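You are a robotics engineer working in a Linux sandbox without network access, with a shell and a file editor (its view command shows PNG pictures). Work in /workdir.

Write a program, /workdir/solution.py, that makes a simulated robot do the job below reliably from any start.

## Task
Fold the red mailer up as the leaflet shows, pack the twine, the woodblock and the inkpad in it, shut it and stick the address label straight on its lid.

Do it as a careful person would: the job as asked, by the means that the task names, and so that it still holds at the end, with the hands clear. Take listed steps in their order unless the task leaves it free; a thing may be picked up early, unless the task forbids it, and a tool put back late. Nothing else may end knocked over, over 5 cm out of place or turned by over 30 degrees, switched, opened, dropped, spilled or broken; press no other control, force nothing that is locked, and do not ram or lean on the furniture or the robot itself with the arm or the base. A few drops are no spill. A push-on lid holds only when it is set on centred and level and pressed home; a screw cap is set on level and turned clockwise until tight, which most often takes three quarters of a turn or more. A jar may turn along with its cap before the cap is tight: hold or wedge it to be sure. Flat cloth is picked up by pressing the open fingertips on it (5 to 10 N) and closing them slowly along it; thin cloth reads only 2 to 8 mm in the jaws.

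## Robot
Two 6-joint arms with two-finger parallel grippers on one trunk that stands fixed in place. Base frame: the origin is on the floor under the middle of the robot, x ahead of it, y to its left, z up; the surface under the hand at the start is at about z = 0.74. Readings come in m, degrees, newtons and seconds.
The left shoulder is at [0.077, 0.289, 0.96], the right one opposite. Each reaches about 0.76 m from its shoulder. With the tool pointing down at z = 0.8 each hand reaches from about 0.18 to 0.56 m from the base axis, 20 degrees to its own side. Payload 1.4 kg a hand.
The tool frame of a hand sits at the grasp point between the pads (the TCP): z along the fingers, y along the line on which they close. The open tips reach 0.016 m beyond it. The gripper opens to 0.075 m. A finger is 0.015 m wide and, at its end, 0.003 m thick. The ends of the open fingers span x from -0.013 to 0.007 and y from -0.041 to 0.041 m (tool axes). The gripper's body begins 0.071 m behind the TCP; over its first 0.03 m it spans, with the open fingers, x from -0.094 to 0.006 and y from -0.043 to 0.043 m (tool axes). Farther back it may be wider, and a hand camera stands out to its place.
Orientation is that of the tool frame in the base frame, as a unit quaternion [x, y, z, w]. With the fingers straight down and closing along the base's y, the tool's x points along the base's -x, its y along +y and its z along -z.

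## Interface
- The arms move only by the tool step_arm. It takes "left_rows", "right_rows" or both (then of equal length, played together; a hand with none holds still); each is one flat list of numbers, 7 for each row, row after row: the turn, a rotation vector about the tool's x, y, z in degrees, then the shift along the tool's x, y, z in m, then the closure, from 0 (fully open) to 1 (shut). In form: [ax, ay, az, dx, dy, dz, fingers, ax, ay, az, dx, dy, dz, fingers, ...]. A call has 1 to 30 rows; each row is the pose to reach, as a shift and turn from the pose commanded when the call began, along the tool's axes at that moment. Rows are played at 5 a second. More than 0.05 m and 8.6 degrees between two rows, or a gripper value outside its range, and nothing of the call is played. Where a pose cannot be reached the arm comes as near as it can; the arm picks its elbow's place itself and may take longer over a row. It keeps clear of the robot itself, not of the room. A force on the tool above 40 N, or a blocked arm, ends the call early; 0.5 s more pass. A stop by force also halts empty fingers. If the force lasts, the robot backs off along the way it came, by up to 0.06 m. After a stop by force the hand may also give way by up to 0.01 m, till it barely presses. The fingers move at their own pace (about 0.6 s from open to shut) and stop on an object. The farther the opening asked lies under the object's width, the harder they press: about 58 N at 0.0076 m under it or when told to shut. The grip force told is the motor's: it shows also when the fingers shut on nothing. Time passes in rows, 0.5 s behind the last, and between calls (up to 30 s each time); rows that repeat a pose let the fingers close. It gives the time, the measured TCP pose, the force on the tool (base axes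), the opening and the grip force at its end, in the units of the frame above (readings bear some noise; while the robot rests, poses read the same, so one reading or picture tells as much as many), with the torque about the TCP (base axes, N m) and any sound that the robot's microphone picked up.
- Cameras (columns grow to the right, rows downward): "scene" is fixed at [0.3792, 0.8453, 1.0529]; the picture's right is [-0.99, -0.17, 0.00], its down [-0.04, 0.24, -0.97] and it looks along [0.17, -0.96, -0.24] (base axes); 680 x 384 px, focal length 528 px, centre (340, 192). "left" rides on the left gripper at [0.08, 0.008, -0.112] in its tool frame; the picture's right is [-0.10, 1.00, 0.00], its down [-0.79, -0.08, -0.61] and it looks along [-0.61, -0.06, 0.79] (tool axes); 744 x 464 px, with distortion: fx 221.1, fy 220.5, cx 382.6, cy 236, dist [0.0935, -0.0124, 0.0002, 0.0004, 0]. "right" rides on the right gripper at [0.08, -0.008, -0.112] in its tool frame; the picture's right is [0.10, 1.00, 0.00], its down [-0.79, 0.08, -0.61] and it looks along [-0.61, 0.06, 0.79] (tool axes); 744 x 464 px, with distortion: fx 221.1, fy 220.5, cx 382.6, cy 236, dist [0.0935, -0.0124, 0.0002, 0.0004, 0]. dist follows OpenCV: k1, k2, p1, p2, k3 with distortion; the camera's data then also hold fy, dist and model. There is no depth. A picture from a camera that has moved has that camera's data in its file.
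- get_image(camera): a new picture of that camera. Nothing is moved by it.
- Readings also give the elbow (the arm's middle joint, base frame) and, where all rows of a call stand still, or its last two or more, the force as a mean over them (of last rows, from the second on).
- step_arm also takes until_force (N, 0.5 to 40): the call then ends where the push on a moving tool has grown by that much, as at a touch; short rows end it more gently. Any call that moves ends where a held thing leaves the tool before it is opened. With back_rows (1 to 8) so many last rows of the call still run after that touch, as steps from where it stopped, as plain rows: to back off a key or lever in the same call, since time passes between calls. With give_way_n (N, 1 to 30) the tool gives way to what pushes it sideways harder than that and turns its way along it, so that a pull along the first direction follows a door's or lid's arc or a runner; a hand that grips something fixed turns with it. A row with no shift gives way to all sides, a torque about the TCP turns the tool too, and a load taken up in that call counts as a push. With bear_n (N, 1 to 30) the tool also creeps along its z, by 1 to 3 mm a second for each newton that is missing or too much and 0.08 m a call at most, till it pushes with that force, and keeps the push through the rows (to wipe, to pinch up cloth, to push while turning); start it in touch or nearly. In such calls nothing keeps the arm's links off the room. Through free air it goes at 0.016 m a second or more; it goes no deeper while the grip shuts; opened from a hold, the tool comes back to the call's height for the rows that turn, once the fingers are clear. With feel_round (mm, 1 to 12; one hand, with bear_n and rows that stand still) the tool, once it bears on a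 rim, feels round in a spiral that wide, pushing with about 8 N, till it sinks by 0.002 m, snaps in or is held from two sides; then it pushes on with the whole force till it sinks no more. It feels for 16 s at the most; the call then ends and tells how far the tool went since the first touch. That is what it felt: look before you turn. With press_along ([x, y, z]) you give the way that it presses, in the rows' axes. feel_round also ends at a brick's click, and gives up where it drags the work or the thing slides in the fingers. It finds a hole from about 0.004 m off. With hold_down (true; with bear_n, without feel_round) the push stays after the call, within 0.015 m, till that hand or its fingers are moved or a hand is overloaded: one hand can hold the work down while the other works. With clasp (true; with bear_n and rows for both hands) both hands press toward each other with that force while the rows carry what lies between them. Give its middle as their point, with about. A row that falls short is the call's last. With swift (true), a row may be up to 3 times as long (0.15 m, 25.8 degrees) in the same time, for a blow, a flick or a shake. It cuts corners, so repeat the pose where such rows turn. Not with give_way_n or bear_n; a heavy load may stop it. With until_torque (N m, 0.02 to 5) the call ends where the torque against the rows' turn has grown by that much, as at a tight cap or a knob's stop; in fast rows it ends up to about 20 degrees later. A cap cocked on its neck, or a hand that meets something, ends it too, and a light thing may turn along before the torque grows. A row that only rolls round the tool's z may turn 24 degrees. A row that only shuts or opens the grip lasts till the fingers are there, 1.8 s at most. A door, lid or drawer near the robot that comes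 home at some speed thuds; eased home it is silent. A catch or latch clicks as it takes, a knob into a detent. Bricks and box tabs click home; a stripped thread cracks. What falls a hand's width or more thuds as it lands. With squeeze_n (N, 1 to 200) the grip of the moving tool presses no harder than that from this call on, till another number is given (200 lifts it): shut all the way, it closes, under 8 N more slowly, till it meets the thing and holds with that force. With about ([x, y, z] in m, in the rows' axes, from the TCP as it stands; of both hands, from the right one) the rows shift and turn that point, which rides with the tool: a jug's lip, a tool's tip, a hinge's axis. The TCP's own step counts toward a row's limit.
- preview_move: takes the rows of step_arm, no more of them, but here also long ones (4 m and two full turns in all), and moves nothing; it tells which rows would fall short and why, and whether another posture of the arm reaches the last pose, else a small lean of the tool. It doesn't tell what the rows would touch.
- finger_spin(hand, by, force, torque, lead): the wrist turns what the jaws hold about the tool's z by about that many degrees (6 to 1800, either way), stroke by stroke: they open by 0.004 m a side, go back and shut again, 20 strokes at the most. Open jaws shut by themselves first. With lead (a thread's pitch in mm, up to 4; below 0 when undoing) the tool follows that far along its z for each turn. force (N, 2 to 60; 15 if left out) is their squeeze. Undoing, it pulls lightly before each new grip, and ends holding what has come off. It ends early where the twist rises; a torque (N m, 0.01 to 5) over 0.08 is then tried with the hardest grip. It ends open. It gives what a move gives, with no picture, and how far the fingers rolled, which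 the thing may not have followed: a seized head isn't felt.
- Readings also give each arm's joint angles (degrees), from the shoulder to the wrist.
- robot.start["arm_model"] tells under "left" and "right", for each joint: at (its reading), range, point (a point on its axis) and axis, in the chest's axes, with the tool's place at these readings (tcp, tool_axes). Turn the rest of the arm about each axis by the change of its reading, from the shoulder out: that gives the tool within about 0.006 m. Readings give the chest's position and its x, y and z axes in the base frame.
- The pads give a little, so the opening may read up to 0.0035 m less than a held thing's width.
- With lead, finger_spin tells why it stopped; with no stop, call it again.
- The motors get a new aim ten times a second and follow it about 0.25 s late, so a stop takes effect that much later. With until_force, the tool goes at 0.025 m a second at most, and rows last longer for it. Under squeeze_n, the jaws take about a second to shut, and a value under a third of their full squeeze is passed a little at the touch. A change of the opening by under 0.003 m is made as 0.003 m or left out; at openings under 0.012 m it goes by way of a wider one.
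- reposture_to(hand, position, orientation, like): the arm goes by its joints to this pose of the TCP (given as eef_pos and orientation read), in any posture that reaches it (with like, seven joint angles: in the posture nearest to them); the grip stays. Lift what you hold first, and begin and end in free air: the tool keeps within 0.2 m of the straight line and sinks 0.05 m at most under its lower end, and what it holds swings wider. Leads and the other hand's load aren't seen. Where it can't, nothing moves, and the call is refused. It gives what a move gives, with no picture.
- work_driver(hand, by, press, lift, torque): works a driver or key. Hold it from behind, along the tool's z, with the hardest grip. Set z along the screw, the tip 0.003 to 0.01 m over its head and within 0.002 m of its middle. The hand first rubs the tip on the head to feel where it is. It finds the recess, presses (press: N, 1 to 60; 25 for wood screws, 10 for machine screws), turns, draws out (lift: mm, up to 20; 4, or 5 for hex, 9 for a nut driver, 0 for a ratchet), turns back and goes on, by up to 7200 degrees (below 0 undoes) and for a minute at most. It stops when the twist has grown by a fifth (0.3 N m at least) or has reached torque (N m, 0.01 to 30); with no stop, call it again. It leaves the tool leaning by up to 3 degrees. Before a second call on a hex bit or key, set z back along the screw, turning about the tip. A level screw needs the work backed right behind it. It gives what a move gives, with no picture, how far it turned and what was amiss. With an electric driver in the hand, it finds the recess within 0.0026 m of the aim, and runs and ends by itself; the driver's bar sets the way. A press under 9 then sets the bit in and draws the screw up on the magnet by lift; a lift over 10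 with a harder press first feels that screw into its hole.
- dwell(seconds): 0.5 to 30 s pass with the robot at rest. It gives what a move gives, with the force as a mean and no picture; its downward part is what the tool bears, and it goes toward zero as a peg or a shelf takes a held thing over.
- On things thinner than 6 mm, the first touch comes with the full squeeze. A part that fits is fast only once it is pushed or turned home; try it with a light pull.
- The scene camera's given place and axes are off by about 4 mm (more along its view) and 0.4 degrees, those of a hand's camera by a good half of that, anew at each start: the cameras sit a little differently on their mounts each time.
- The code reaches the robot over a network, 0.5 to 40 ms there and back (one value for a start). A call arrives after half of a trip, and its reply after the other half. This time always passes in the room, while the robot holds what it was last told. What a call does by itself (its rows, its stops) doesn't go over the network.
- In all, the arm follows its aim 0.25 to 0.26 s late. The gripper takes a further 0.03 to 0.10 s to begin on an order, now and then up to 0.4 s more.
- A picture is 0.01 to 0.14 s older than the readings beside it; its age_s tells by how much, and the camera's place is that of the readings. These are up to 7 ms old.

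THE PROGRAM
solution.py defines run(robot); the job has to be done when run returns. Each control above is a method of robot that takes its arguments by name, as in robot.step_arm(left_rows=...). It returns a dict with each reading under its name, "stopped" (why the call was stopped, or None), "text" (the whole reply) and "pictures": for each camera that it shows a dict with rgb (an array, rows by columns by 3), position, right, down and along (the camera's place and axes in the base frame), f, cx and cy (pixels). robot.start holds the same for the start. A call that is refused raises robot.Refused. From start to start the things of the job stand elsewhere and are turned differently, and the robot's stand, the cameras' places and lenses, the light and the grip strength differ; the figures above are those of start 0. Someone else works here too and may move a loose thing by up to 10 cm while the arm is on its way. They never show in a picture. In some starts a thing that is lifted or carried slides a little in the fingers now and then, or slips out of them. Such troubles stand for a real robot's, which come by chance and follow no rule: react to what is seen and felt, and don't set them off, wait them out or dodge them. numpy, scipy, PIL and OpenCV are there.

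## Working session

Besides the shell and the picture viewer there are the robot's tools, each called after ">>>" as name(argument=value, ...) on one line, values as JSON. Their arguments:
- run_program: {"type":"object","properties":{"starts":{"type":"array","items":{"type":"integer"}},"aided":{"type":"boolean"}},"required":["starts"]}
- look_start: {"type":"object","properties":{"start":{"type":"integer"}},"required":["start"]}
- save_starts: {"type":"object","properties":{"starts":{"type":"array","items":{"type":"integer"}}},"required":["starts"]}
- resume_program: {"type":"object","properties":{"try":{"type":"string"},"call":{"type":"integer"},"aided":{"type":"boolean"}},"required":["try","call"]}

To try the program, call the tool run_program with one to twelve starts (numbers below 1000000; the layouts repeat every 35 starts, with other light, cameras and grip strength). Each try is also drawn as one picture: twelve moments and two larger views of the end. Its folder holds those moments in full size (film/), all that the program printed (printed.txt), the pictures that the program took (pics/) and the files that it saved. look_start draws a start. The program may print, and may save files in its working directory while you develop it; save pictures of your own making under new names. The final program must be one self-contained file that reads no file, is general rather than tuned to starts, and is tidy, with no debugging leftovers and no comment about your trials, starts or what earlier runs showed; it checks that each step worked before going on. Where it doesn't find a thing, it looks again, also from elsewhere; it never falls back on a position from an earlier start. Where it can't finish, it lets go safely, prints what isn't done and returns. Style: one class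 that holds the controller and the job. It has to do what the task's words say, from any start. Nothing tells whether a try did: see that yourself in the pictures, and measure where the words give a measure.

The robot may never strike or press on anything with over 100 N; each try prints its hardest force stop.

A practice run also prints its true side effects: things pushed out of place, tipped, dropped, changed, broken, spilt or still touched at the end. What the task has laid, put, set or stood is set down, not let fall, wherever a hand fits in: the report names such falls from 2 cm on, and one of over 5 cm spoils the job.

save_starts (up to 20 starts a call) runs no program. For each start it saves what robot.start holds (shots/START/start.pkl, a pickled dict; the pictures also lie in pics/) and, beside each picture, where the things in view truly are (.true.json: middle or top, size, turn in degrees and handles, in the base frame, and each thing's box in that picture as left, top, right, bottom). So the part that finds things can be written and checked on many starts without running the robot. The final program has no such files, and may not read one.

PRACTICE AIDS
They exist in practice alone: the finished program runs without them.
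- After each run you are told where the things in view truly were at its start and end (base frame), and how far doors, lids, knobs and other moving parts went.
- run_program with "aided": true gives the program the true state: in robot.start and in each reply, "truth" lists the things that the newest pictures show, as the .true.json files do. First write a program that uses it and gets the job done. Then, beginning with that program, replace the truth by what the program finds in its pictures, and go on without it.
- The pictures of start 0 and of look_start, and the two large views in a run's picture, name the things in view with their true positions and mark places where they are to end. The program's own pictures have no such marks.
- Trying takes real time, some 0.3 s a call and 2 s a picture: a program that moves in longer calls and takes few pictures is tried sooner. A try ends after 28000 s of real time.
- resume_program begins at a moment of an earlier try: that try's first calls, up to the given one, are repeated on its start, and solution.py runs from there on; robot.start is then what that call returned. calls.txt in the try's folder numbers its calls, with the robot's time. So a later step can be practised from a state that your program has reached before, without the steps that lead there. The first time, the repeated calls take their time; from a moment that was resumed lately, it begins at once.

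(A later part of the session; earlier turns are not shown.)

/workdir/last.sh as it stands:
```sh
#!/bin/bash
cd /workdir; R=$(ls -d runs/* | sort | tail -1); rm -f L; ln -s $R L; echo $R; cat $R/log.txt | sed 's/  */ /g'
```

```bash
cd /workdir && cat tools/from.sh tools/sum.sh tools/last.sh; wc -l src/*; bash tools/from.sh 5 073_start8 | tail -70
```

```text
#!/bin/bash
# from.sh stage [run glob] : logs from a stage on
cd /workdir; N=${2:-$(ls -d runs/* | sort | tail -1 | cut -c6-8)*}
for R in runs/$N; do echo "## $R"; if grep -q "===== $1 " $R/log.txt; then sed -n "/===== $1 /,\$p" $R/log.txt; else tail -n 14 $R/log.txt; fi | sed 's/  */ /g; s/\[ /[/g; s/<[a-z_<]*//' | cut -c1-260; done
#!/bin/bash
# sum.sh [tail] [run no]: stage times, force stops and the tail of each log of a batch
cd /workdir; N=${2:-$(ls -d runs/* | sort | tail -1 | cut -c6-8)}
for R in runs/$N*; do echo "## $R $(grep ===== $R/log.txt | awk '{printf "%s%s ",$3,$1}')"; (head -n -${1:-6} $R/log.txt | grep -E "!!.*(stopped|thud)|lost|REACH" | cut -c1-110; tail -n ${1:-6} $R/log.txt) | sed 's/  */ /g; s/\[ /[/g; s/<[a-z_<]*//' | cut -c1-230; done
#!/bin/bash
cd /workdir; N=$(ls -d runs/* | sort | tail -1 | cut -c6-8); for R in runs/$N*; do echo "## $R"; tail -n ${1:-70} $R/log.txt | sed 's/  */ /g; s/\[ /[/g; s/<[a-z_<]*//' | cut -c1-260; done
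   178 src/00_head.py
   157 src/01_model.py
    31 src/02_state.py
   185 src/03_things.py
    45 src/04_table.py
    48 src/05_plan.py
   393 src/10_core.py
   101 src/20_survey.py
   159 src/25_goods.py
   139 src/27_site.py
   324 src/30_fold.py
   274 src/50_shut.py
    34 src/70_work.py
    89 src/80_dev.py
     3 src/90_main.py
  2160 total
## runs/073_start8
[278] ===== 5 fold the right side real 621
[296] grip: front 92 back 87 lid -17 Lfe -20 Lbe -24 Rfe -20 |l [-50 -56 26] F[-1 0 0] g2.1/51
[317] ear: front 90 back 76 Rbe 165 |box [445 -2 -80 0] |r [53 50 23] F[1 -2 0] g0.0/38
[323] look#91 fold_ear err [-5 -1 0] back 77/76 Rbe 94/92
[335] ear: Rfe 164 Rbe 92 |r [51 -39 31] F[2 -1 1] g0.0/39
[339] look#93 fold_ear err [-5 -1 0] front 90/90 Rfe 92/91
[346] grip: Rfe 91 Rbe 91 |r [84 25 32] F[1 -1 2] g2.1/51
[348] upright: back 92 |r [84 16 21] F[-0 1 8] g2.1/51
[350] free: back 89 
[356] tipped: Louter 7 |box [445 0 -79 8] 
[359] under: Louter 1 Router 12 Rtop 8 Rinner 8 |box [445 -1 -79 0] |r [193 -25 29] F[3 -0 -2] g0.0/38
[363] r180: Router 90 Rtop 76 Rinner 12 |r [67 1 56] F[1 -1 1] g55.2/0
[367] r246: Rtop 99 Rinner 53 |r [75 5 25] F[1 -2 5] g27.0/2
[369] squeezed: back 86 Rfe 90 Rtop 71 Rinner 110 |r [84 6 25] F[2 -6 9] g8.7/36
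[370] stroked: |r [85 5 19] F[1 -10 29] g8.7/37
[374] holding: Rtop 79 Rinner 101 |r [85 -3 19] F[-2 3 7] g8.7/51
[375] ===== 6 fold the left side real 863
[398] ear: Lbe 172 |box [447 -40 -101 0] |l [-53 50 21] F[-1 -1 1] g0.0/38
[404] look#99 fold_ear err [-5 -3 1] back 87/86
[416] ear: Lfe 161 Lbe 96 |l [-50 -39 30] F[-2 -1 2] g0.0/37
[420] look#101 fold_ear err [-5 -3 0] front 90/90 Lfe 90/90
[425] tipped: |box [446 -42 -100 7] 
 !![427] heard: click, click roll_side
[427] under: Louter 14 Ltop 8 Linner 7 |box [447 -41 -100 1] |l [-192 -25 29] F[-0 -1 -0] g0.0/37
[431] r180: Lfe 90 Louter 90 Ltop 78 Linner 12 |l [-67 2 56] F[-2 -4 1] g57.3/0
[436] r246: Lbe 93 Ltop 99 Linner 55 |l [-75 5 24] F[-0 1 4] g27.0/1
[438] squeezed: Lbe 90 Ltop 73 Linner 107 |box [447 -44 -101 0] |l [-84 5 23] F[-0 0 8] g8.7/35
[439] stroked: |l [-85 5 20] F[-4 -10 28] g8.7/35
[442] holding: Ltop 78 Linner 102 |l [-86 -2 19] F[2 3 6] g8.7/51
[444] squeezed: |r [86 -1 20] F[-1 -1 4] g8.7/32
[446] stroked: |r [87 0 17] F[3 -8 29] g8.7/33
[452] squeezed: Rtop 81 Rinner 99 |r [86 -0 21] F[-0 1 3] g9.3/15
[453] stroked: Rtop 83 Rinner 98 |r [86 2 14] F[4 -5 17] g9.3/14
[458] squeezed: |r [85 -1 20] F[1 -0 3] g9.0/32
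[459] stroked: |r [87 -1 16] F[1 -10 30] g9.0/32
[465] squeezed: |r [85 -1 20] F[0 -1 6] g9.3/15
[466] stroked: Rtop 84 Rinner 96 |r [86 2 12] F[2 -5 17] g9.3/14
[472] squeezed: |r [86 -1 21] F[-1 1 5] g9.0/31
[473] stroked: |r [88 -1 15] F[3 -12 30] g9.0/32
[479] squeezed: |r [86 -1 20] F[2 -3 5] g9.0/32
[480] stroked: |r [87 -1 16] F[3 -9 30] g9.0/32
[486] squeezed: |r [85 -0 20] F[2 -2 4] g9.0/32
[487] stroked: |r [87 0 16] F[2 -9 29] g9.0/32
[490] seated {'right': 0, 'left': 2}
[490] EXC Trouble('the tabs of the side walls would not click home') ["experiment: j.clicks=getattr(j,'clicks',0); j.chain()", 'fold_left: raise Trouble("the tabs of the side walls would not click ho']
[490] END real 1153: front 88 Lfe 90 Lbe 90 Louter 90 Ltop 78 Linner 102 Rfe 90 Rbe 90 Router 90 Rtop 85 Rinner 96 
 rel twi [-323 -120 9] -175 t0 woo [-342 74 9] -29 t0 ink [-299 281 9] -155 t0 add [282 245 75] 33 t0
```

```bash
cd /workdir && bash tools/from.sh 7 073_start19 | tail -70
```

```text
## runs/073_start19
[462] ===== 7 pack the twine real 1075
[471] seen twine 0.92 [541 291] err [-4 -3] 0 z749 tilt0
[471] pack twine ease 0.108 300 34
[475] seen twine 0.90 [540 291] err [-5 -3] 0 z749 tilt0
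[479] gripped: |box [428 -14 -105 0] |l [-328 26 4] F[0 -0 1] g45.6/52
[480] lifted: |l [-329 26 36] F[-0 -0 -0] g45.6/52
[490] down: |l [19 27 6] F[-1 -3 3] g45.6/52
[494] seen twine 0.85 [443 -42] err [-4 -2] 0 z752 tilt0
[494] pack twine ease 0.008 340 34
[497] ===== 8 pack the woodblock real 1136
[502] seen woodblock 0.78 [212 258] err [-5 -3] 0 z749 tilt0
[502] pack woodblock ease -0.040 180 26
[504] seen woodblock 0.78 [212 258] err [-5 -2] 0 z749 tilt0
[504] aside woodblock [330 225] room 0.077 ease -0.010 180 -5 60
[504] drag woodblock 0 0.016
[509] seen woodblock 0.68 [213 258] err [-4 -3] 1 z749 tilt0
[513] drag grip: |l [-206 -282 14] F[-0 0 4] g20.7/5
[513] tip [-4 2 16] [-36 -4 -93] [59 76 -26]
[519] seen woodblock 0.83 [228 247] err [-5 -1] -1 z749 tilt0
[521] seen woodblock 0.81 [228 245] err [-5 -3] 1 z749 tilt0
[521] aside woodblock [325 210] room 0.061 ease -0.010 180 -5 60
[521] drag woodblock 0 0.028
[526] seen woodblock 0.63 [228 246] err [-5 -2] 0 z749 tilt0
[529] drag grip: |l [-200 -262 5] F[0 0 -1] g36.4/53
[529] tip [-2 2 7] [-18 18 -97] [71 71 0]
[535] seen woodblock 0.85 [302 237] err [-6 -2] -1 z749 tilt0
[535] aside woodblock [330 225] room 0.077 ease 0.034 180 20 -90
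[539] seen woodblock 0.76 [302 237] err [-6 -2] 1 z749 tilt0
[543] gripped: |l [-212 -186 4] F[0 -0 -0] g35.0/53
[544] lifted: |l [-211 -188 37] F[0 1 -3] g35.0/53
[550] down: |l [-209 -155 3] F[-1 -4 12] g35.0/53
[555] seen woodblock 0.83 [330 225] err [-5 -2] 0 z749 tilt0
[555] pack woodblock ease 0.057 180 34
[559] seen woodblock 0.80 [300 237] err [3 -5] -2 z749 tilt0
[563] gripped: |l [-210 -187 4] F[1 -1 1] g25.0/0
[564] lifted: |l [-210 -187 37] F[0 0 -1] g25.0/0
[564] lost: |l [-210 -187 37] F[0 0 -1] g25.0/0
[568] seen woodblock 0.83 [241 258] err [-4 -2] -1 z749 tilt0
[570] seen woodblock 0.68 [240 257] err [-5 -3] 1 z749 tilt0
[576] seen woodblock 0.78 [441 -45] err [196 -305] 37 z749 tilt0
[576] seen woodblock 0.37 [440 -154] err [195 -414] -89 z749 tilt0
[578] seen woodblock 0.29 [582 166] err [337 -94] -39 z749 tilt0
[578] seen woodblock 0.12 [496 102] err [251 -158] 18 z749 tilt0
[578] seen woodblock 0.15 [491 97] err [246 -163] 45 z749 tilt0
[582] seen woodblock 0.88 [241 258] err [-4 -2] 0 z749 tilt0
[585] seen woodblock 0.67 [241 258] err [-4 -2] 1 z749 tilt0
[590] seen woodblock 0.53 [724 89] err [479 -171] 53 z749 tilt0
[594] seen woodblock 0.62 [724 80] err [479 -180] -15 z749 tilt0
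[599] seen woodblock 0.52 [444 -41] err [199 -301] -63 z749 tilt0
[599] seen woodblock 0.47 [444 -38] err [199 -298] -79 z749 tilt0
[602] seen woodblock 0.76 [445 -42] err [200 -302] 37 z749 tilt0
[602] seen woodblock 0.15 [419 -66] err [174 -326] -3 z749 tilt0
[612] seen woodblock 0.66 [718 94] err [473 -166] 77 z749 tilt0
[616] seen woodblock 0.63 [722 81] err [478 -179] -13 z749 tilt0
[616] EXC Trouble('the woodblock is not to be seen') ['>: *[(f"pack the {name}", lambda name=name: self.pack(name)) fo', 'pack: self.locate(name)', 'locate: raise Trouble(f"the {name} is not to be seen")']
[616] END real 1335: back 89 lid -20 Louter 90 Ltop 81 Linner 98 Rtop 83 
 rel twi [19 24 12] -158 t0 woo [-218 -249 9] -166 t0 ink [-217 104 9] -131 t0 add [289 93 75] 23 t0
```

```bash
cd /workdir && cat src/20_survey.py src/25_goods.py
```

```text
    # ------------------------------------------------------------------ finding things

    def watch(self, hand, spot, distance=0.15):
        """Take a picture of a spot with a hand's camera, from where the mailer does not hide it."""
        tips = [pose(spot, hand_axes(heading, lean)) @ pose([-0.02, 0, -distance])
                for heading in range(-150, 151, 30) for lean in (-15, 0, 20, 40, 55)]
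        frames, now = panel_frames(self.box(), self.angles()), inv(self.tip(hand))
        eyes = [apply(tip, camera_mount(hand)[:3, 3] - TIP) for tip in tips]
        patch = ground_grid(spot, 0.025, 0.025, spot[2])
        cost = [0.00004 * norm(turn_of(now @ tip)) - 0.02 * unit(eye - spot)[2]
                + 0.05 * (first_hit(frames, eye, patch)[1] < 0.9).mean() for tip, eye in zip(tips, eyes)]
        self.go(hand, tips[np.argmax(self.ease(hand, tips, OPEN).clip(None, 0.02) * 3 - cost)], OPEN)
        return self.view(hand)

    def flat_panels(self):
        return [name for name in PANELS if all(abs(self.angles()[crease]) < 3 for crease in lineage(name))]

    def level(self, place):
        """The height of what a thing at a place lies on."""
        local = apply(inv(self.box()), [*place[:2], TABLE])
        return TABLE + CARD * any(beyond_outline(PANELS[name][3], local) < 0 for name in self.flat_panels())

    def in_mailer(self, place, half=(0.088, 0.057)):
        local = apply(inv(self.box()), [*place[:2], TABLE])
        return bool(self.seated) and (np.abs(local[:2]) < half).all()

    def spot(self, view, name, centre, half):
        """A thing's likeness and place in a picture. Finds off the table, or of another thing, are passed over."""
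        view, ground = dict(view, rgb=view["rgb"].copy()), (self.level(centre), self.in_mailer(centre))
        for _ in GOODS:
            likeness, place = find_thing(view, name, np.array(centre), half, *ground)
            self.seen(name, likeness, place)  # dev
            rivals = [find_thing(view, other, place, 0.012, *ground)[0] for other in GOODS if other != name]
            if map_value(self.map["edge"], place) > -0.06 and likeness > max(rivals):
                return likeness, place
            patch = project(view, apply(placed(place, TABLE + 0.02), np.c_[oval(54, 54), np.zeros(18)]))
            paint(view["rgb"], np.nan_to_num(patch), RED)
        return 0.0, place

    def locate(self, name):
        """Look for a thing where it was last seen, and then all over its side of the table."""
        hand, z = LEFT if name in GOODS else RIGHT, TABLE + THINGS[name][0]
        spots = [(0.45, -0.38), (0.28, -0.5), (0.6, -0.4), (0.12, -0.62)]
        if name in GOODS:
            spots = [self.box()[:2, 3], (0.45, 0.2), (0.3, 0.15), (0.62, 0.2), (0.3, -0.05), (0.58, 0.0)]
        for spot in [self.things[name][:2], *spots]:
            for distance, half in ((0.16, 0.17), (0.12, 0.06)):
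                try:
                    likeness, place = self.spot(self.watch(hand, [*spot, z], distance), name, spot, half)
                except Trouble:
                    break
                if likeness < 0.42:
                    break
                expected = norm((place - self.things[name])[:2]) < 0.03
                if norm(place[:2] - spot) < 0.04 and likeness > (0.62 if expected and half < 0.1 else 0.72):
                    self.things[name] = place
                    return
                spot = place[:2]
        raise Trouble(f"the {name} is not to be seen")

    def survey(self):
        """Find the blank, gauge both arms against its outline, and map the table with what lies on it."""
        views = [self.view(camera, picture) for camera, picture in self.robot.start["pictures"].items()]
        self.box_moved(15, 5, (0.42, 0, 0))
        self.park(*HANDS)
        views += [self.view(camera) for camera in (*HANDS, "scene")]
        share, place = find_blank(views[-3:])
        if share < 0.4:
            views = [self.watch(hand, [0.42, 0.1 * SIDE[hand], TABLE], 0.22) for hand in HANDS]
            share, place = find_blank(views)
        if share < 0.4:
            raise Trouble("the flat mailer is not to be seen")
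        self.box_moved(15, 5, place)
        self.fit(views[-3:], 32)
        middle = np.array([0.385, np.clip(place[1], -0.08, 0.06), TABLE])
        for hand in HANDS:
            for x, y, z, heading, lean, tilt in GAUGING:
                side = SIDE[hand]
                self.move(hand, pose(middle + [x, side * y, z], hand_axes(side * heading, lean, side * tilt)), None)
                views.append(self.view(hand))
                self.fit(views[-1:], 20)
            self.park(hand)
        self.say('gauged')  # dev
        for view in views:
            view["pose"] = self.camera_pose(view, self.x)
        for name, centre in (*((name, (0.47, 0.15)) for name in GOODS), ("label", (0.38, -0.42))):
            finds = [find_thing(view, name, np.array(centre), 0.33) for view in views[:6]
                     if view["camera"] != (RIGHT if name in GOODS else LEFT)]
            support = [sum(max(likeness - 0.5, 0) for likeness, other in finds if np.hypot(*(other - place)[:2]) < 0.025)
                       for _, place in finds]
            self.things[name] = finds[np.argmax(support)][1]
            self.seen(name, max(support), self.things[name])  # dev
            if max(support) < 0.55:
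                self.locate(name)
        feeder = feeder_block(self.things["label"])[0]
        known = (blank_gap(self.box(), MAP) < 0.02) | (norm(MAP - feeder[:3, 3], axis=-1) < 0.15)
        for name in GOODS:
            known |= norm(MAP[..., :2] - self.things[name][:2], axis=-1) < 0.05
        self.map = map_table(views, np.array([self.box()[:2, 3], *(self.things[name][:2] for name in GOODS)]), known)
        self.show_map(views)  # dev

    # ------------------------------------------------------------------ handling the goods

    def hold(self, place, turn, lean):
        """The fingertip pose that holds one of the goods at a place."""
        return placed(place, self.level(place) + 0.01) @ pose(R=hand_axes(turn, lean)) @ pose([0.002, 0, 0.005])

    def best_hold(self, name, place, lean, turns, spare):
        """The room that the best way to hold a thing at a place leaves, and its turn."""
        gap, tips = GOODS[name][0] + spare, [self.hold(place, turn, lean) for turn in turns]
        room = np.minimum(self.ease(LEFT, tips, gap, (name, "table", *self.flat_panels())),
                          self.ease(LEFT, [raised(tip, 0.04) for tip in tips], gap, (name, "table")))
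        return room.max(), turns[room.argmax()]

    def best_transfer(self, name, goal, headings):
        """The room that the best way to take a thing to a place leaves, with its turn, lean and last heading."""
        ways = []
        for lean in (20, 14, 26, 6, 34, -5, 45, 52):
            first, turn = self.best_hold(name, self.things[name], lean, GOODS[name][1], self.spare(name))
            last, heading = self.best_hold(name, goal, lean, headings, 0.007)
            ways.append((min(first, 0.012) + min(last, 0.012) - 0.005 * (lean > 40), first, turn, lean, heading))
        return max(ways, key=lambda way: way[0])[1:]

    def spare(self, name):
        """How much wider than a thing the fingers open to pick it up."""
        return 0.012 if self.in_mailer(self.things[name]) else 0.026

    def last_look(self, name):
        """Correct a thing's place by a picture from just above it. Returns whether it still lies there."""
        if self.in_mailer(self.things[name]):
            return True
        likeness, place = self.spot(self.view(LEFT), name, self.things[name], 0.03)
        change = wrap(place[2] - self.things[name][2], GOODS[name][1][1]) * (name != "twine")
        if likeness < 0.5 or abs(change) > 25:
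            return False
        self.things[name] = np.array([*place[:2], self.things[name][2] + change])
        return True

    def drag(self, name, toward):
        """Close the fingers anyhow on a thing that cannot be gripped squarely, and slide it toward a spot."""
        place, gap = self.things[name].copy(), min(GOODS[name][0] + 1.5 * self.spare(name), OPEN)
        way = np.array([*(toward[:2] - place[:2]), 0])
        shift = pose(way * min(1, 0.08 / norm(way)))
        out, ways = unit(place[:2] - arm_base(LEFT)[:2]), []
        for short in (0, 0.006, 0.012, 0.018):
            tips = [pose([*place[:2] - short * out + 0.00017 * lean * cos_sin(place[2] + turn),
                          self.level(place) + 0.006 + 0.0005 * abs(tilt)], hand_axes(place[2] + turn, lean, tilt))
                    for turn in range(0, 360, 15) for lean in (-15, 5, 20, 35, 44, 51, 56) for tilt in (-15, 0, 15)]
            ease = np.min([self.ease(LEFT, [T @ tip for tip in tips], gap, (name, "table", *self.flat_panels()))
                           for T in (pose(), pose(0.025 * UP), shift)], axis=0)
            ways += [(min(room, 0.015) - 0.5 * (tip[2, 3] + short) - 0.005 * tip[2, 2], tip) for room, tip in zip(ease, tips)]
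            self.note('drag', name, short, '%.3f' % ease.max())  # dev
            if ease.max() > 0.015:
                break
        tip = max(ways, key=lambda way: way[0])[1]
        self.go(LEFT, raised(tip, 0.025), gap)
        self.last_look(name)
        tip = pose([*(self.things[name] - place)[:2], 0]) @ tip
        self.move(LEFT, raised(tip, 0.025), raised(tip, 0.004), speed=0.1)
        self.settle(LEFT, tip)
        self.fingers(LEFT, 0.02)
        self.say('drag grip', hands=[LEFT])  # dev
        self.note('   tip', 1000 * (self.tip(LEFT)[:3, 3] - [*self.things[name][:2], TABLE]), 100 * tip[:3, 2], 100 * tip[:3, 1])  # dev
        self.move(LEFT, shift @ raised(self.aim(LEFT), 0.003), speed=0.08)
        self.move(LEFT, (None, gap), None, raised(self.aim(LEFT), 0.05), speed=0.12)
        self.things[name][:2] += shift[:2, 3]

    def pick_up(self, name, turn, lean):
        """Grip a thing, after a last look from just above it, and lift it. Returns whether it is in the hand."""
        width = GOODS[name][0]
        self.go(LEFT, raised(self.hold(self.things[name], turn, lean), 0.05), width + self.spare(name))
        if not self.last_look(name):
            return False
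        tip = self.hold(self.things[name], turn, lean)
        self.move(LEFT, raised(tip, 0.025), raised(tip, 0.004), speed=0.1)
        self.settle(LEFT, tip)
        self.fingers(LEFT, width - 0.011)
        self.say('gripped', hands=[LEFT])  # dev
        self.move(LEFT, raised(tip, 0.035), speed=0.1, carrying=True)
        self.say('lifted', hands=[LEFT])  # dev
        return self.holds(name)

    def holds(self, name):
        return abs(self.now["left_finger_gap"] - GOODS[name][0]) < 0.008 and self.now["left_grip_force"] > 8

    def put_down(self, name, tip):
        """Lower a thing to a pose and let go of it. Returns whether it was held all the way."""
        for height in (0.024, 0.008):
            if self.move(LEFT, self.ahead(LEFT, raised(tip, height)), speed=0.08, carrying=True) and height > 0.02:
                self.settle(LEFT, raised(tip, height))
        self.move(LEFT, self.ahead(LEFT, raised(tip, -0.002)), speed=0.04)
        held = self.holds(name)
        self.say('down', hands=[LEFT])  # dev
        self.move(LEFT, (None, GOODS[name][0] + 0.007), None, raised(self.aim(LEFT), 0.06), speed=0.12)
        return held

    def transfer(self, name, turn, lean, goal):
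        """Take a thing to a new place. goal: gives the fingertips' pose there from the present estimate."""
        height = 0.07 if self.seated and not self.in_mailer(self.things[name]) else 0.035
        held = self.pick_up(name, turn, lean)
        if held:
            way = self.route(LEFT, raised(goal(), height), GOODS[name][0], but=[name], load=(-0.012, 0.028))
            held = self.move(LEFT, *way, speed=0.2, carrying=True) or self.holds(name)
        if held:
            if self.seated:
                self.recheck(mm=2)
            self.move(LEFT, raised(goal(), height), carrying=True)
            held = self.put_down(name, goal())
        else:
            self.say('lost', hands=[LEFT])  # dev
            self.let_go(LEFT, GOODS[name][0] + 0.012, 0.02)
        self.things[name][:2] = self.tip(LEFT)[:2, 3]
        return held

    def set_aside(self, name, room):
        """Move a thing to a handy spot. room: for each map cell, how far it is from where the thing must not be."""
        for other in GOODS:
            if other != name:
                room = np.minimum(room, norm(MAP[..., :2] - self.things[other][:2], axis=-1) - 0.035)
        reach = norm(MAP - arm_base(LEFT) * [1, 1, 0] - TABLE * UP, axis=-1)
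        safe = np.min([self.map["edge"] - 0.03, self.map["low"] - 0.08, MAP[..., 0] - 0.26, MAP[..., 1] + 0.16, 0.66 - reach], 0)
        room = np.where(safe > 0, room, -1)
        for _ in range(7):
            self.locate(name)
            merit = room.clip(None, 0.052) - 0.03 * norm(MAP[..., :2] - self.things[name][:2], axis=-1)
            spot = MAP[np.unravel_index((merit - 0.15 * (np.abs(reach - 0.38) - 0.1).clip(0)).argmax(), merit.shape)]
            goal = (*spot[:2], 0)
            ease, turn, lean, heading = self.best_transfer(name, goal, range(-90, 91, 30))
            self.note('aside', name, spot[:2] * 1000, 'room %.3f ease %.3f' % (map_value(room, spot), ease), turn, lean, heading)  # dev
            if ease < 0.004:
                self.drag(name, np.array([0.4, 0.22]))
            elif self.transfer(name, turn, lean, lambda: self.hold(goal, heading, lean)):
                self.things[name][2] = heading - turn
                return
        raise Trouble(f"the {name} could not be moved")

    def pack(self, name):
        def slot():
            return place_of(self.box() @ pose(np.divide([*GOODS[name][2], 0], 1000)))

        self.park(RIGHT)
        set_down = False
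        for attempt in range(8):
            self.locate(name)
            self.recheck()
            ease, turn, lean, _ = self.best_transfer(name, slot(), [90])
            self.note('pack', name, 'ease %.3f' % ease, turn, lean)  # dev
            clear_of_flaps = self.in_mailer(self.things[name], np.array([0.072, 0.055]) - GOODS[name][0] / 2)
            if clear_of_flaps and (set_down or ease < 0 or attempt > 4):
                return
            set_down = False
            if ease > (0 if self.in_mailer(self.things[name]) else 0.004):
                set_down = self.transfer(name, turn, lean, lambda: self.hold(slot(), 90, lean))
            elif self.in_mailer(self.things[name]):
                self.drag(name, slot())
            else:
                beside = apply(inv(self.box()), MAP)
                self.set_aside(name, np.maximum(np.abs(beside[..., 0]) - 0.13, -beside[..., 1] - 0.1))
        raise Trouble(f"the {name} could not be packed")
```

```bash
cd /workdir && cat src/10_core.py
```

```text
class Job:
    def __init__(self, robot):
        self.robot = robot
        self.now = robot.start
        self.cmd = {hand: self.read(hand) for hand in HANDS}
        self.gap = dict.fromkeys(HANDS, OPEN)
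        self.mirror = 1
        self.things, self.sites, self.seated = {}, {}, {}
        self.clicks = 0
        self.map = dict.fromkeys(("edge", "low", "tall"), np.ones(MAP.shape[:2]))
        self.balance = {}
        self.x = np.r_[ARM_USUAL, ARM_USUAL, np.zeros(12 + len(CREASES))]
        self.cov = np.diag(np.r_[ARM_SPREAD, ARM_SPREAD, [0.4] * 3, [4, 4, 8], [0.1] * (6 + len(CREASES))] ** 2)

    # ------------------------------------------------------------------ moving

    def take(self, reply):
        """Keep a reply's readings, and count the clicks of tabs that go home."""
        self.now = reply
        self.clicks += reply["text"].count("click")

    def read(self, hand):
        return pose(self.now[f"{hand}_eef_pos"], Rotation.from_quat(self.now[f"{hand}_orientation"]).as_matrix())

    def real(self, hand, reading):
        """The fingertips' real pose for a tool pose as the motors have it."""
        return true_tool(hand, self.x[PART[hand]], arm_angles(hand, reading)[0]) @ pose(TIP)

    def as_read(self, hand, tip):
        """The tool pose that the motors must have for the fingertips to be at a real pose."""
        reading = tip @ pose(-TIP)
        for _ in range(3):
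            q = arm_angles(hand, reading)[0]
            reading = tip @ pose(-TIP) @ inv(true_tool(hand, self.x[PART[hand]], q)) @ arm_chain(hand, q)[2]
        return reading

    def tip(self, hand):
        return self.real(hand, self.read(hand))

    def aim(self, hand):
        return self.real(hand, self.cmd[hand])

    def pushing(self, hand, tip, force, point=None):
        """Where to aim the fingertips so that the soft joints leave them at a pose, pushing with a force."""
        q = arm_angles(hand, self.as_read(hand, tip))[0]
        points, axes, _ = arm_chain(hand, q)
        torques = (axes * np.cross((tip[:3, 3] if point is None else point) - points, force)).sum(1)
        return self.real(hand, arm_chain(hand, q + torques / STIFFNESS)[2])

    def ahead(self, hand, tip):
        """Where to aim the fingertips so that they get to a pose if they trail their aim as they do now."""
        lag = self.aim(hand)[:3, 3] - self.tip(hand)[:3, 3]
        return pose(lag * min(1.0, 0.022 / (norm(lag) + 1e-9))) @ tip

    def margin(self, hand, tip):
        return arm_angles(hand, self.as_read(hand, tip))[1]

    def legs(self, hand, stations, speed):
        """For stations (fingertip poses, or pairs of pose and gap), the motor pose, the gap and the rows needed."""
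        legs, last, gap = [], self.cmd[hand], self.gap[hand]
        for station in stations:
            tip, gap = station if isinstance(station, tuple) else (station, gap)
            goal = last if tip is None else within_reach(hand, self.as_read(hand, tip))
            step, last = inv(last) @ goal, goal
            legs.append((goal, gap, int(max(norm(step[:3, 3]) * 5 / speed, norm(turn_of(step)) / 8.3)) + 1))
        return legs

    def rows_to(self, hand, legs):
        rows = [(self.cmd[hand], self.gap[hand])]
        for goal, new_gap, count in legs:
            last, gap = rows[-1]
            rows += [(blend(last, goal, t), gap + t * (new_gap - gap)) for t in np.arange(1, count + 1) / count]
        return rows[1:]

    def play(self, paths, speed=0.24, carrying=False, in_step=False):
        """Move hands through their stations together. Returns whether all of it was played."""
        legs = {hand: self.legs(hand, stations, speed) for hand, stations in paths.items()}
        if in_step:
            legs = {hand: [(*own[:2], max(own[2], other[2])) for own, other in zip(legs[hand], legs[OTHER[hand]])]
                    for hand in HANDS}
        rows = {hand: self.rows_to(hand, own) for hand, own in legs.items()}
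        length = max(map(len, rows.values()))
        rows = {hand: own + own[-1:] * (length - len(own)) for hand, own in rows.items()}
        for first in range(0, length, 30):
            flat, begin = {}, dict(self.cmd)
            for hand, own in rows.items():
                steps = [(inv(begin[hand]) @ T, gap) for T, gap in own[first:first + 30]]
                flat[f"{hand}_rows"] = [float(v) for D, gap in steps
                                        for v in (*turn_of(D), *D[:3, 3], np.clip(1 - gap / OPEN, 0, 1))]
                self.cmd[hand], self.gap[hand] = own[first:first + 30][-1]
            self.take(self.robot.step_arm(**flat))
            if self.now["stopped"] or "out of reach" in self.now["text"]:
                row = re.search(r"in row (\d+).*left the tool", self.now["text"])
                self.reset_aims()
                if carrying or not row:
                    return False
                # Card that gives way between the fingers ends a call too; both hands then take up their aims again.
                rest = {hand: rows[hand][min(first + int(row[1]), length) - 1:] if hand in rows
                        else [(begin[hand], self.gap[hand])] for hand in HANDS}
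                return self.play({hand: [(self.real(hand, T), gap) for T, gap in rest[hand]] for hand in HANDS})
        return True

    def reset_aims(self):
        """After a stop, aim each arm at where it has come to rest, so that its aim is known again."""
        for hand in HANDS:
            self.cmd[hand] = self.read(hand)
            point, turn, like = (list(self.now[f"{hand}_{key}"]) for key in ("eef_pos", "orientation", "joint angles"))
            with suppress(self.robot.Refused):
                self.take(self.robot.reposture_to(hand=hand, position=point, orientation=turn, like=like))

    def move(self, hand, *stations, **options):
        return self.play({hand: stations}, **options)

    def fingers(self, hand, gap, **options):
        self.move(hand, (None, gap), None, **options)

    def wait(self, seconds):
        self.take(self.robot.dwell(seconds=seconds))

    def settle(self, hand, tip):
        """Make up for what the joints fall short of a pose in free air."""
        for _ in range(3):
            miss = inv(self.tip(hand)) @ tip
            if norm(miss[:3, 3]) < 0.0025 and norm(turn_of(miss)) < 1.5:
                break
            self.move(hand, self.aim(hand) @ blend(np.eye(4), miss, 0.8))

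    def room_gaps(self, balls):
        """For each fixed obstacle, its distance from each ball."""
        gaps = {"trunk": block_gap(balls, *TRUNK),
                "tall": map_value(self.map["tall"], balls) - balls[..., 3] + 0.3 * (balls[..., 2] - TABLE)}
        if "label" in self.things:
            gaps["feeder"] = block_gap(balls, *feeder_block(self.things["label"]))
        return gaps

    def gaps(self, hand, balls):
        """For each obstacle, its distance from each of an arm's balls."""
        other = OTHER[hand]
        gaps = self.room_gaps(balls)
        gaps.update({name: block_gap(balls, placed(self.things[name]), [*THINGS[name][3][0][0].max(0), 0.018])
                     for name in GOODS if name in self.things})
        gaps.update({name: panel_gap(balls, name, T) for name, T in panel_frames(self.box(), self.angles()).items()})
        gaps["arm"] = ball_gap(balls, arm_balls(other, self.tip(other), self.gap[other]))
        gaps["table"] = balls[..., 2] - balls[..., 3] - TABLE
        return gaps

    def clearance(self, hand, tips, gap, but=(), load=(-0.03, 0.0)):
        """For each pose, the arm's least distance from an obstacle. load: how far ahead a held ball is, its radius."""
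        balls = np.array([[*arm_balls(hand, tip, gap), [*apply(tip, [0, 0, load[0]]), load[1]]] for tip in tips])
        return np.min([gaps for name, gaps in self.gaps(hand, balls).items() if name not in but], axis=0).min(1)

    def ease(self, hand, tips, gap, but=()):
        """How much room each of some poses leaves, to obstacles and (2 mm for a degree) to the joints' limits."""
        return np.minimum(self.clearance(hand, tips, gap, but), [0.002 * self.margin(hand, tip) for tip in tips])

    def route(self, hand, goal, gap, **options):
        """Fingertip poses along a short way to a goal that keeps clear of all that is known."""
        ends = [self.aim(hand), goal]
        first, last = (arm_angles(hand, self.as_read(hand, T))[0] for T in ends)
        at_ends = self.clearance(hand, ends, gap, **options)

        def tips_at(postures):
            return np.array([true_tool(hand, self.x[PART[hand]], q) @ pose(TIP) for q in postures])

        def trace(*knots):
            tips = tips_at(a + t * (b - a) for a, b in zip(knots, knots[1:])
                           for t in np.linspace(0, 1, int(np.abs((b - a) * JOINT_LEVER).sum() / 2) + 2)[1:])
            needed = np.min([np.minimum(c + 0.15 * norm(tips[:, :3, 3] - T[:3, 3], axis=1), 0.025)
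                             for c, T in zip(at_ends, ends)], axis=0)
            return tips if (self.clearance(hand, tips, gap, **options) > needed - 0.003).all() else None

        rng = np.random.default_rng(0)
        ways = [[first, last]]
        for spread in np.linspace(0.03, 1, 700):
            shares = np.sort(rng.uniform(-0.2, 1.2, rng.integers(1, 3))).clip(0, 1)
            vias = [first + t * (last - first) + spread * rng.normal([0, -20, 0, 0, 0, 0], 25) for t in shares]
            ways.append([first, *np.clip(vias, Q_LOW + [9, 9, 30, 9, 9, 9], Q_HIGH - 9), last])
        for knots in sorted(ways, key=lambda way: norm(np.diff(way, axis=0) * JOINT_LEVER, axis=1).sum()):
            vias = tips_at(knots[1:-1])
            if not len(vias) or self.clearance(hand, vias, gap, **options).min() > min(*at_ends, 0.025):
                tips = trace(*knots)
                if tips is not None:
                    return [*tips[1:-1:2], goal]
        raise Trouble(f"there is no free way for the {hand} hand")

    def go(self, hand, goal, gap=0.0):
        """Travel through free air."""
        for _ in range(3):
            if self.move(hand, *[(tip, gap) for tip in self.route(hand, goal, max(gap, self.gap[hand]))]):
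                return
        raise Trouble(f"the {hand} hand is held up on its way")

    def park(self, *hands):
        """Take hands out of the way, to where their cameras overlook the table."""
        for hand in hands:
            self.go(hand, pose([0.29, 0.34 * SIDE[hand], 0.94], hand_axes(-55 * SIDE[hand], 15)))

    def let_go(self, hand, gap, back=0.05):
        """Stop pushing, open the fingers and draw them straight back."""
        self.move(hand, (self.tip(hand), gap), None, self.tip(hand) @ pose([0, 0, -back]), speed=0.12)

    def lift(self, *hands, height=0.025):
        self.play({hand: [raised(self.tip(hand), height)] for hand in hands})

    def press(self, hand, tip, force=18.0):
        """Set the shut fingertips on the card and bear down on it."""
        self.go(hand, raised(tip, 0.012))
        self.settle(hand, raised(tip, 0.012))
        self.move(hand, raised(tip, -0.002), None, self.pushing(hand, tip, -force * UP), speed=0.05)

    # ------------------------------------------------------------------ seeing

    def view(self, camera, picture=None):
        picture = picture or self.robot.get_image(camera=camera)["pictures"][camera]
        if camera not in self.balance:
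            view = make_view(picture, 1)
            rgb = sample(view["rgb"], project(view, ground_grid((0.48, -0.05), 0.25, 0.01, TABLE)))
            ratio = WOOD / np.median(np.r_[rgb[is_wood(rgb) & (rgb[..., 0] < 250)], [WOOD]], axis=0)
            self.balance[camera] = ratio / ratio[0]
        view = make_view(picture, self.balance[camera])
        view.update(camera=camera, given=view["pose"], slack=np.full(6, 0.01), robot=robot_mask(view["rgb"]))
        if camera in HANDS:
            view["q"] = arm_angles(camera, self.read(camera))[0]
            view["lag"] = arm_angles(camera, self.cmd[camera])[0] - view["q"]
            view["slack"] = SLACK + 0.1 * np.abs(view["lag"])
        view["pose"] = self.camera_pose(view, self.x)
        view["straight"] = straighten(view)
        return view

    @staticmethod
    def camera_pose(view, x):
        e = x[PART[view["camera"]]]
        if view["camera"] == "scene":
            return view["given"] @ pose(e[3:] / 1000, turned(e[:3]))
        mount = camera_mount(view["camera"]) @ pose(e[9:12] / 1000, turned(e[6:9]))
        return true_tool(view["camera"], e, view["q"] - FLEX * view["lag"]) @ mount

    def box(self, x=None):
        """The mailer's frame: the middle of its base, halfway through the card."""
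        e = (self.x if x is None else x)[PART["box"]]
        return pose(e[3:] / 1000, turned([e[0], e[1], 0]) @ rot("z", e[2]))

    def angles(self, x=None):
        return dict(zip(CREASES, (self.x if x is None else x)[56:]))

    def forget(self, index, spread, value=None):
        self.cov[index, :] = self.cov[:, index] = 0
        self.cov[index, index] = spread ** 2
        if value is not None:
            self.x[index] = value

    def expect(self, crease, angle, spread):
        self.forget(CREASE_AT[crease], spread, angle)

    def box_moved(self, mm, degrees, place=None):
        """Widen the doubt about where the mailer lies, around a new place (x, y, yaw) if one is given."""
        if place is not None:
            self.x[PART["box"]] = 0, 0, place[2], 1000 * place[0], 1000 * place[1], 1000 * (TABLE + CARD / 2)
        for index, spread in zip(range(50, 56), (0.05, 0.05, degrees, mm, mm, 0.1)):
            self.forget(index, spread)

    def find_edges(self, view, frames, reach):
        """Match the model's outline with the picture. Gives samples, their room points, found pixels, normals."""
        eye = view["pose"][:3, 3]
        T = np.array([frames[name] for name in EDGE_PANEL])
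        middle = np.einsum("nij,nj->ni", T[:, :3, :3], EDGE_POINT) + T[:, :3, 3]
        out, face = np.einsum("nij,nj->ni", T[:, :3, :3], EDGE_NORMAL), T[:, :3, 2]
        along = np.cross(face, out)
        aside = unit(np.cross(along, middle - eye))
        aside *= np.sign((aside * out).sum(1))[:, None]
        facing = np.sign(((eye - middle) * face).sum(1))
        points = middle + face * CARD / 2 * np.where(EDGE_CUT, facing, np.sign((aside * face).sum(1)))[:, None]
        pixel = norm(points - eye, axis=1) / view["focal"][0]
        hits, depths = first_hit(frames, eye, points + aside * pixel[:, None] * np.array([-1.5, 1.5, 3.5])[:, None, None])
        cut_shows = EDGE_CUT & (-facing * (aside * face).sum(1) * CARD > pixel) & (depths[1] > 0.97)
        inner_faces = np.array([apply(inv(frame), eye)[2] > 0 for frame in frames.values()] + [False])
        deeper = (facing < 0) & inner_faces[hits[2]]
        clear = (hits[0] == EDGE_INDEX) & ((hits[1:] < 0).all(0) | cut_shows | deeper | EDGE_CUT & (hits == 0).all(0))
        at = project(view, points)
        tangent = unit(project(view, points + 0.001 * along) - at)
        normal = np.c_[tangent[:, 1], -tangent[:, 0]]
        normal *= np.sign(((project(view, points + 0.001 * aside) - at) * normal).sum(1))[:, None]
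        steps = np.arange(-reach - 2, reach + 2.01, 0.5)
        across = at[:, None] + steps[:, None] * normal[:, None]
        strip = sample(view["rgb"], across)
        level = strip[..., 0] - np.where(deeper, 2.4, 1.25)[:, None] * strip[..., 1]
        ends = is_card(strip)[:, :-8] & (level[:, 7:-1] < 0.62 * level[:, :-8]) & (strip[:, 8:, 0] > 0)
        before, fall, after = (level[:, k:k - 8] - level[:, k + 2:k - 6] for k in (2, 3, 4))
        peaks = ends & (fall > 5) & (fall >= before) & (fall > after) & (sample(view["robot"], across)[:, 8:] == 0)
        best = np.arange(len(at)), (peaks * fall / (1 + (steps[4:-4] / reach) ** 2)).argmax(1)
        good = clear & peaks[best]
        shift = steps[best[1] + 4] + 0.25 * (after - before)[best] / np.maximum((2 * fall - before - after)[best], 1e-6)
        return np.flatnonzero(good), points[good], (at + shift[:, None] * normal)[good], normal[good]

    def edge_equations(self, view, x, reach):
        """Misses of the model's outline in a picture (pixels), and how they change with the estimate."""
        view["pose"] = camera = self.camera_pose(view, x)
        frames = panel_frames(self.box(x), self.angles(x))
        found, points, pixels, normals = self.find_edges(view, frames, reach)
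        at = project(view, points)
        slope = np.stack([((project(view, points + 1e-4 * d) - at) * normals).sum(1) / 1e-4 for d in np.eye(3)], 1)
        J = np.zeros((len(found), len(x)))
        part = PART[view["camera"]]
        for k in range(part.start, part.stop):
            nudged = self.camera_pose(view, x + 0.01 * (np.arange(len(x)) == k))
            J[:, k] = ((apply(camera @ inv(nudged), points) - points) * slope).sum(1) / 0.01
        J[:, 50:53] = np.radians(np.cross(points - frames["base"][:3, 3], slope))
        J[:, 53:56] = slope / 1000
        for name in CREASES:
            _, hinge, axis, _ = PANELS[name]
            carried = np.isin(EDGE_PANEL[found], [n for n in CREASES if name in lineage(n)])
            swing = np.cross(frames[name][:3, :3] @ axis, points - apply(frames[name], hinge))
            J[:, CREASE_AT[name]] = carried * np.radians((swing * slope).sum(1))
        trust = np.where(EDGE_CUT[found], 1.0, 0.5)
        return np.nan_to_num(((pixels - at) * normals).sum(1) * trust), np.nan_to_num(J * trust[:, None])

    def fit(self, views, reach=12):
        """Update the estimate with pictures of the mailer. Returns how many edge points agree with it.

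        Each picture has six more unknowns of its own, for how the arm's joints give at that moment."""
        size, parts = len(self.x), [PART[view["camera"]].start + np.arange(6) for view in views]
        prior = np.linalg.inv(block_diag(self.cov, *(np.diag(view["slack"] ** 2) for view in views)))
        known = np.r_[self.x, np.zeros(6 * len(views))]
        mixes = np.array([np.eye(size, len(known))] * len(views))
        for i, part in enumerate(parts):
            mixes[i, part, size + 6 * i + np.arange(6)] = 1
        x = known.copy()
        for span in [r for r in (32, 32, 20, 12, 12, 7, 4, 3, 3) if r <= reach]:
            equations = [self.edge_equations(view, mix @ x, span) for view, mix in zip(views, mixes)]
            misses = np.concatenate([miss for miss, _ in equations])
            J = np.concatenate([slopes @ mix for (_, slopes), mix in zip(equations, mixes)])
            weights = 1 / (max(0.6, span / 5) ** 2 + misses ** 2) / 4
            information = prior + J.T @ (weights[:, None] * J)
            x += np.linalg.solve(information, J.T @ (weights * misses) + prior @ (known - x))
        self.x, self.cov = x[:size], np.linalg.inv(information)[:size, :size]
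        self.fitted = x[size:], misses  # dev
        for view, mix in zip(views, mixes):
            view["pose"] = self.camera_pose(view, mix @ x)
        return int((np.abs(misses) < 1).sum())

    def likeness(self, views, x):
        frames = panel_frames(self.box(x), self.angles(x))
        return sum(overlap(view, frames) for view in views)

    def climb(self, views, x, ranges, rounds):
        """Search some entries of an estimate (index: lowest and highest value) for the silhouette that fits best."""
        rng, index = np.random.default_rng(0), list(ranges)
        low, high = np.reshape(list(ranges.values()), (-1, 2)).T
        best = self.likeness(views, x)
        for size in np.geomspace(0.5, 0.015, rounds * len(index)):
            trial = x.copy()
            step = size * (high - low) * rng.normal(size=len(index)) * rng.random(len(index)) ** 2
            trial[index] = np.clip(x[index] + step, low, high)
            score = self.likeness(views, trial)
            if score > best + 3:
                x, best = trial, score
        return x, best

    def look(self, *cameras, scan=()):
        """Take pictures and update the estimate: first by the silhouette, which finds a mailer that was moved and
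        the creases to scan (name, lowest and highest angle), then by the edges."""
        views = [self.view(camera) for camera in cameras or HANDS]
        steady = [view for view in views if view["slack"].max() < 0.45] or views
        creases = {CREASE_AT[crease]: limits for crease, *limits in scan}
        x, best = self.climb(steady, self.x, creases, 60)
        shifts = {index: (x[index] - far, x[index] + far) for index, far in ((52, 35), (53, 110), (54, 110))}
        moved, score = self.climb(steady, x, {**creases, **shifts}, 150)
        self.gain = score - best  # dev
        if 10 < np.abs(moved - x)[52:55] @ [3, 1, 1] < (score - best - 100) / 12:
            x = moved
            self.box_moved(4, 2, place_of(self.box(x)))
        for crease in set(CREASES) - set(self.flat_panels()):
            self.cov[CREASE_AT[crease], CREASE_AT[crease]] += 1 if abs(self.angles()[crease]) < 5 else 9
        for crease, _, _ in scan:
            self.expect(crease, x[CREASE_AT[crease]], 4)
        self.fit(views)
        return views

    def at(self, point, heading=0.0, lean=0.0, tilt=0.0, frame=None):
        """A fingertip pose from mailer coordinates in mm, mirrored left to right if the work is."""
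        if self.mirror < 0:
            heading, tilt = 180 - heading, -tilt
        frame = self.box() if frame is None else frame
        return frame @ pose(np.multiply(point, [self.mirror, 1, 1]) / 1000, hand_axes(heading, lean, tilt))

    def lid(self, angle=None):
        """The lid's frame, now or at an angle: the middle of its crease, z along the lid, y out of its outer face."""
        angles = self.angles() if angle is None else {"back": 90, "lid": angle}
        return panel_frames(self.box(), angles)["lid"] @ pose([0, 0.114, 0], rot("x", -90))

    def way(self, vector):
        """A direction or force from mailer axes, mirrored likewise."""
        return self.box()[:3, :3] @ np.multiply(vector, [self.mirror, 1, 1])
```

```bash
cd /workdir && sed -n '/def roll_side/,$p' src/30_fold.py; cat src/70_work.py
```

```text
    def roll_side(self, hand):
        """Raise a side wall and roll it over the ears."""
        holder = OTHER[hand]

        def station(x, z, gap, tilt, y=0.0, lean=30.0):
            """The tip of the finger that is nearer the middle of the box is at x, z."""
            return self.at([x, y, z], 90, lean, tilt) @ pose([0, -self.mirror * gap / 2000, 0]), gap / 1000

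        def behind(centre, radius, angle):
            return np.add(centre, radius * cos_sin(angle) + 3 * cos_sin(angle - 90))

        self.go(hand, *station(228, 14, 0, 45, -25, 10))
        level, edge = self.aim(holder), self.at([-88, 0, 0])[:3, 3]
        self.move(holder, pose(edge, rot(self.way([0, 1, 0]), -8 * self.mirror)) @ pose(-edge) @ self.tip(holder), None)
        self.say('tipped')  # dev
        self.move(hand, station(222, 8, 0, 45, -25, 10), station(198, 8, 0, 45, -25, 10),
                  station(*behind((88, 0), 108, 18), 0, 45, -25, 10), speed=0.1)
        self.move(holder, level, None)
        self.say('under', hands=[hand])  # dev
        self.move(hand, *[station(*behind((88, 0), 106, angle), gap, tilt, y, lean) for angle, gap, tilt, y, lean in
                          ((35, 0, 45, -25, 15), (55, 10, 45, -20, 25), (75, 30, 40, -10, 30), (90, 45, 35, 0, 30))], speed=0.1)
        self.move(hand, *[station(*behind((88, 58), 49, angle), gap, tilt) for angle, gap, tilt in
                          ((112, 50, 30), (135, 54, 25), (158, 56, 20), (180, 56, 14))], speed=0.08)
        self.say('r180', hands=[hand])  # dev
        for angle, tilt in ((195, 7), (210, 1), (228, -1), (246, -1)):
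            x, z = behind((81.5, 58), 43, angle)
            self.move(hand, station(x, z, 90 - x, tilt), speed=0.05)
        self.say('r246', hands=[hand])  # dev
        for part in ("outer", "top", "inner", "front ear", "back ear"):
            self.expect(f"{hand} {part}", 90, 1)

    def seat(self, hand):
        """Squeeze a rolled wall lightly and stroke it down, so that its tabs drop into their slots; then hold it."""
        self.move(hand, (self.at([85, 0, 18], 90, 30), 0.0075), None, None, speed=0.04)
        self.say('squeezed', hands=[hand])  # dev
        self.move(hand, self.at([85, 0, 6], 90, 30), None, speed=0.04)
        self.say('stroked', hands=[hand])  # dev
        hold = self.at([85, 0, 22], 90, 30)
        self.move(hand, (None, 0.014), None, hold, speed=0.06)
        self.fingers(hand, 0)
        self.move(hand, self.pushing(hand, hold, -8 * UP), None)

    def fold_side(self, hand, hold):
        """Fold the ears of one side and roll its wall over them. hold: the other hand's station, mirrored likewise."""
        holder, self.mirror = OTHER[hand], -SIDE[hand]
        self.park(hand)
        self.shift(holder, hand, raised(self.at(*hold), 0.002))
        self.move(holder, self.pushing(holder, self.at(*hold), -9 * UP), None)
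        self.stand_by(hand)
        self.recheck(mm=6)
        for wall in ("back", "front"):
            self.fold_ear(hand, wall)
        if not self.seated:
            self.straighten_back(hand)
        before = self.clicks
        self.roll_side(hand)
        self.seat(hand)
        self.say('holding', hands=[hand])  # dev
        if not 0.006 < self.now[f"{hand}_finger_gap"] < 0.0095:
            raise Trouble(f"the {hand} wall would not roll in")
        self.seated = {holder: before, hand: self.clicks - before}

    def fold_right(self):
        self.park(RIGHT)
        self.grip_front(LEFT)
        self.fold_side(RIGHT, ([-50, -56.5, 23], 0, 27))

    def fold_left(self):
        self.let_go(LEFT, 0.03)
        self.fold_side(LEFT, ([-85, 0, 22], 90, 30))
        for hand, self.mirror in ((RIGHT, 1), (LEFT, -1)) * 7:
            if self.clicks < 4 and self.seated[hand] < 2:
                self.move(hand, (self.at([85, 0, 20], 90, 30), 0.014), None)
                self.seat(hand)
                self.seated[hand] = self.clicks - self.seated[OTHER[hand]]
        self.note('seated', self.seated)  # dev
        if self.clicks < 4:
            raise Trouble("the tabs of the side walls would not click home")
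        self.mirror = 1
        self.let_go(LEFT, 0.025, 0.07)
        self.park(LEFT)
        self.shift(RIGHT, "lid", self.at([85, 0, 24], 90, 30))
        self.let_go(RIGHT, 0.025, 0.07)
        self.look(*HANDS, "scene")

    # ------------------------------------------------------------------ the job

    def steps(self):
        return [("find the things", self.survey),
                ("lay the blank ready", self.lay_ready),
                ("raise the front wall", self.raise_front),
                ("raise the back wall", self.raise_back),
                ("square both walls", self.square_walls),
                ("fold the right side", self.fold_right),
                ("fold the left side", self.fold_left),
                *[(f"pack the {name}", lambda name=name: self.pack(name)) for name in GOODS],
                ("fold the wings", self.fold_wings),
                ("shut the lid", self.tuck_in),
                ("stick the label on", self.stick_label)]

    def clear_hands(self):
        for hand in HANDS:
            try:
                self.let_go(hand, max(self.now[f"{hand}_finger_gap"] + 0.01, 0.02), 0.03)
                self.park(hand)
            except (Trouble, self.robot.Refused) as trouble:
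                print(f"The {hand} hand stays where it is: {trouble}.")

    def work(self):
        steps = self.steps()
        for index, (_, step) in enumerate(steps):
            try:
                step()
            except (Trouble, self.robot.Refused) as trouble:
                print(f"Stopped, as {trouble}. Not done: {', '.join(name for name, _ in steps[index:])}.")
                break
        self.clear_hands()
```

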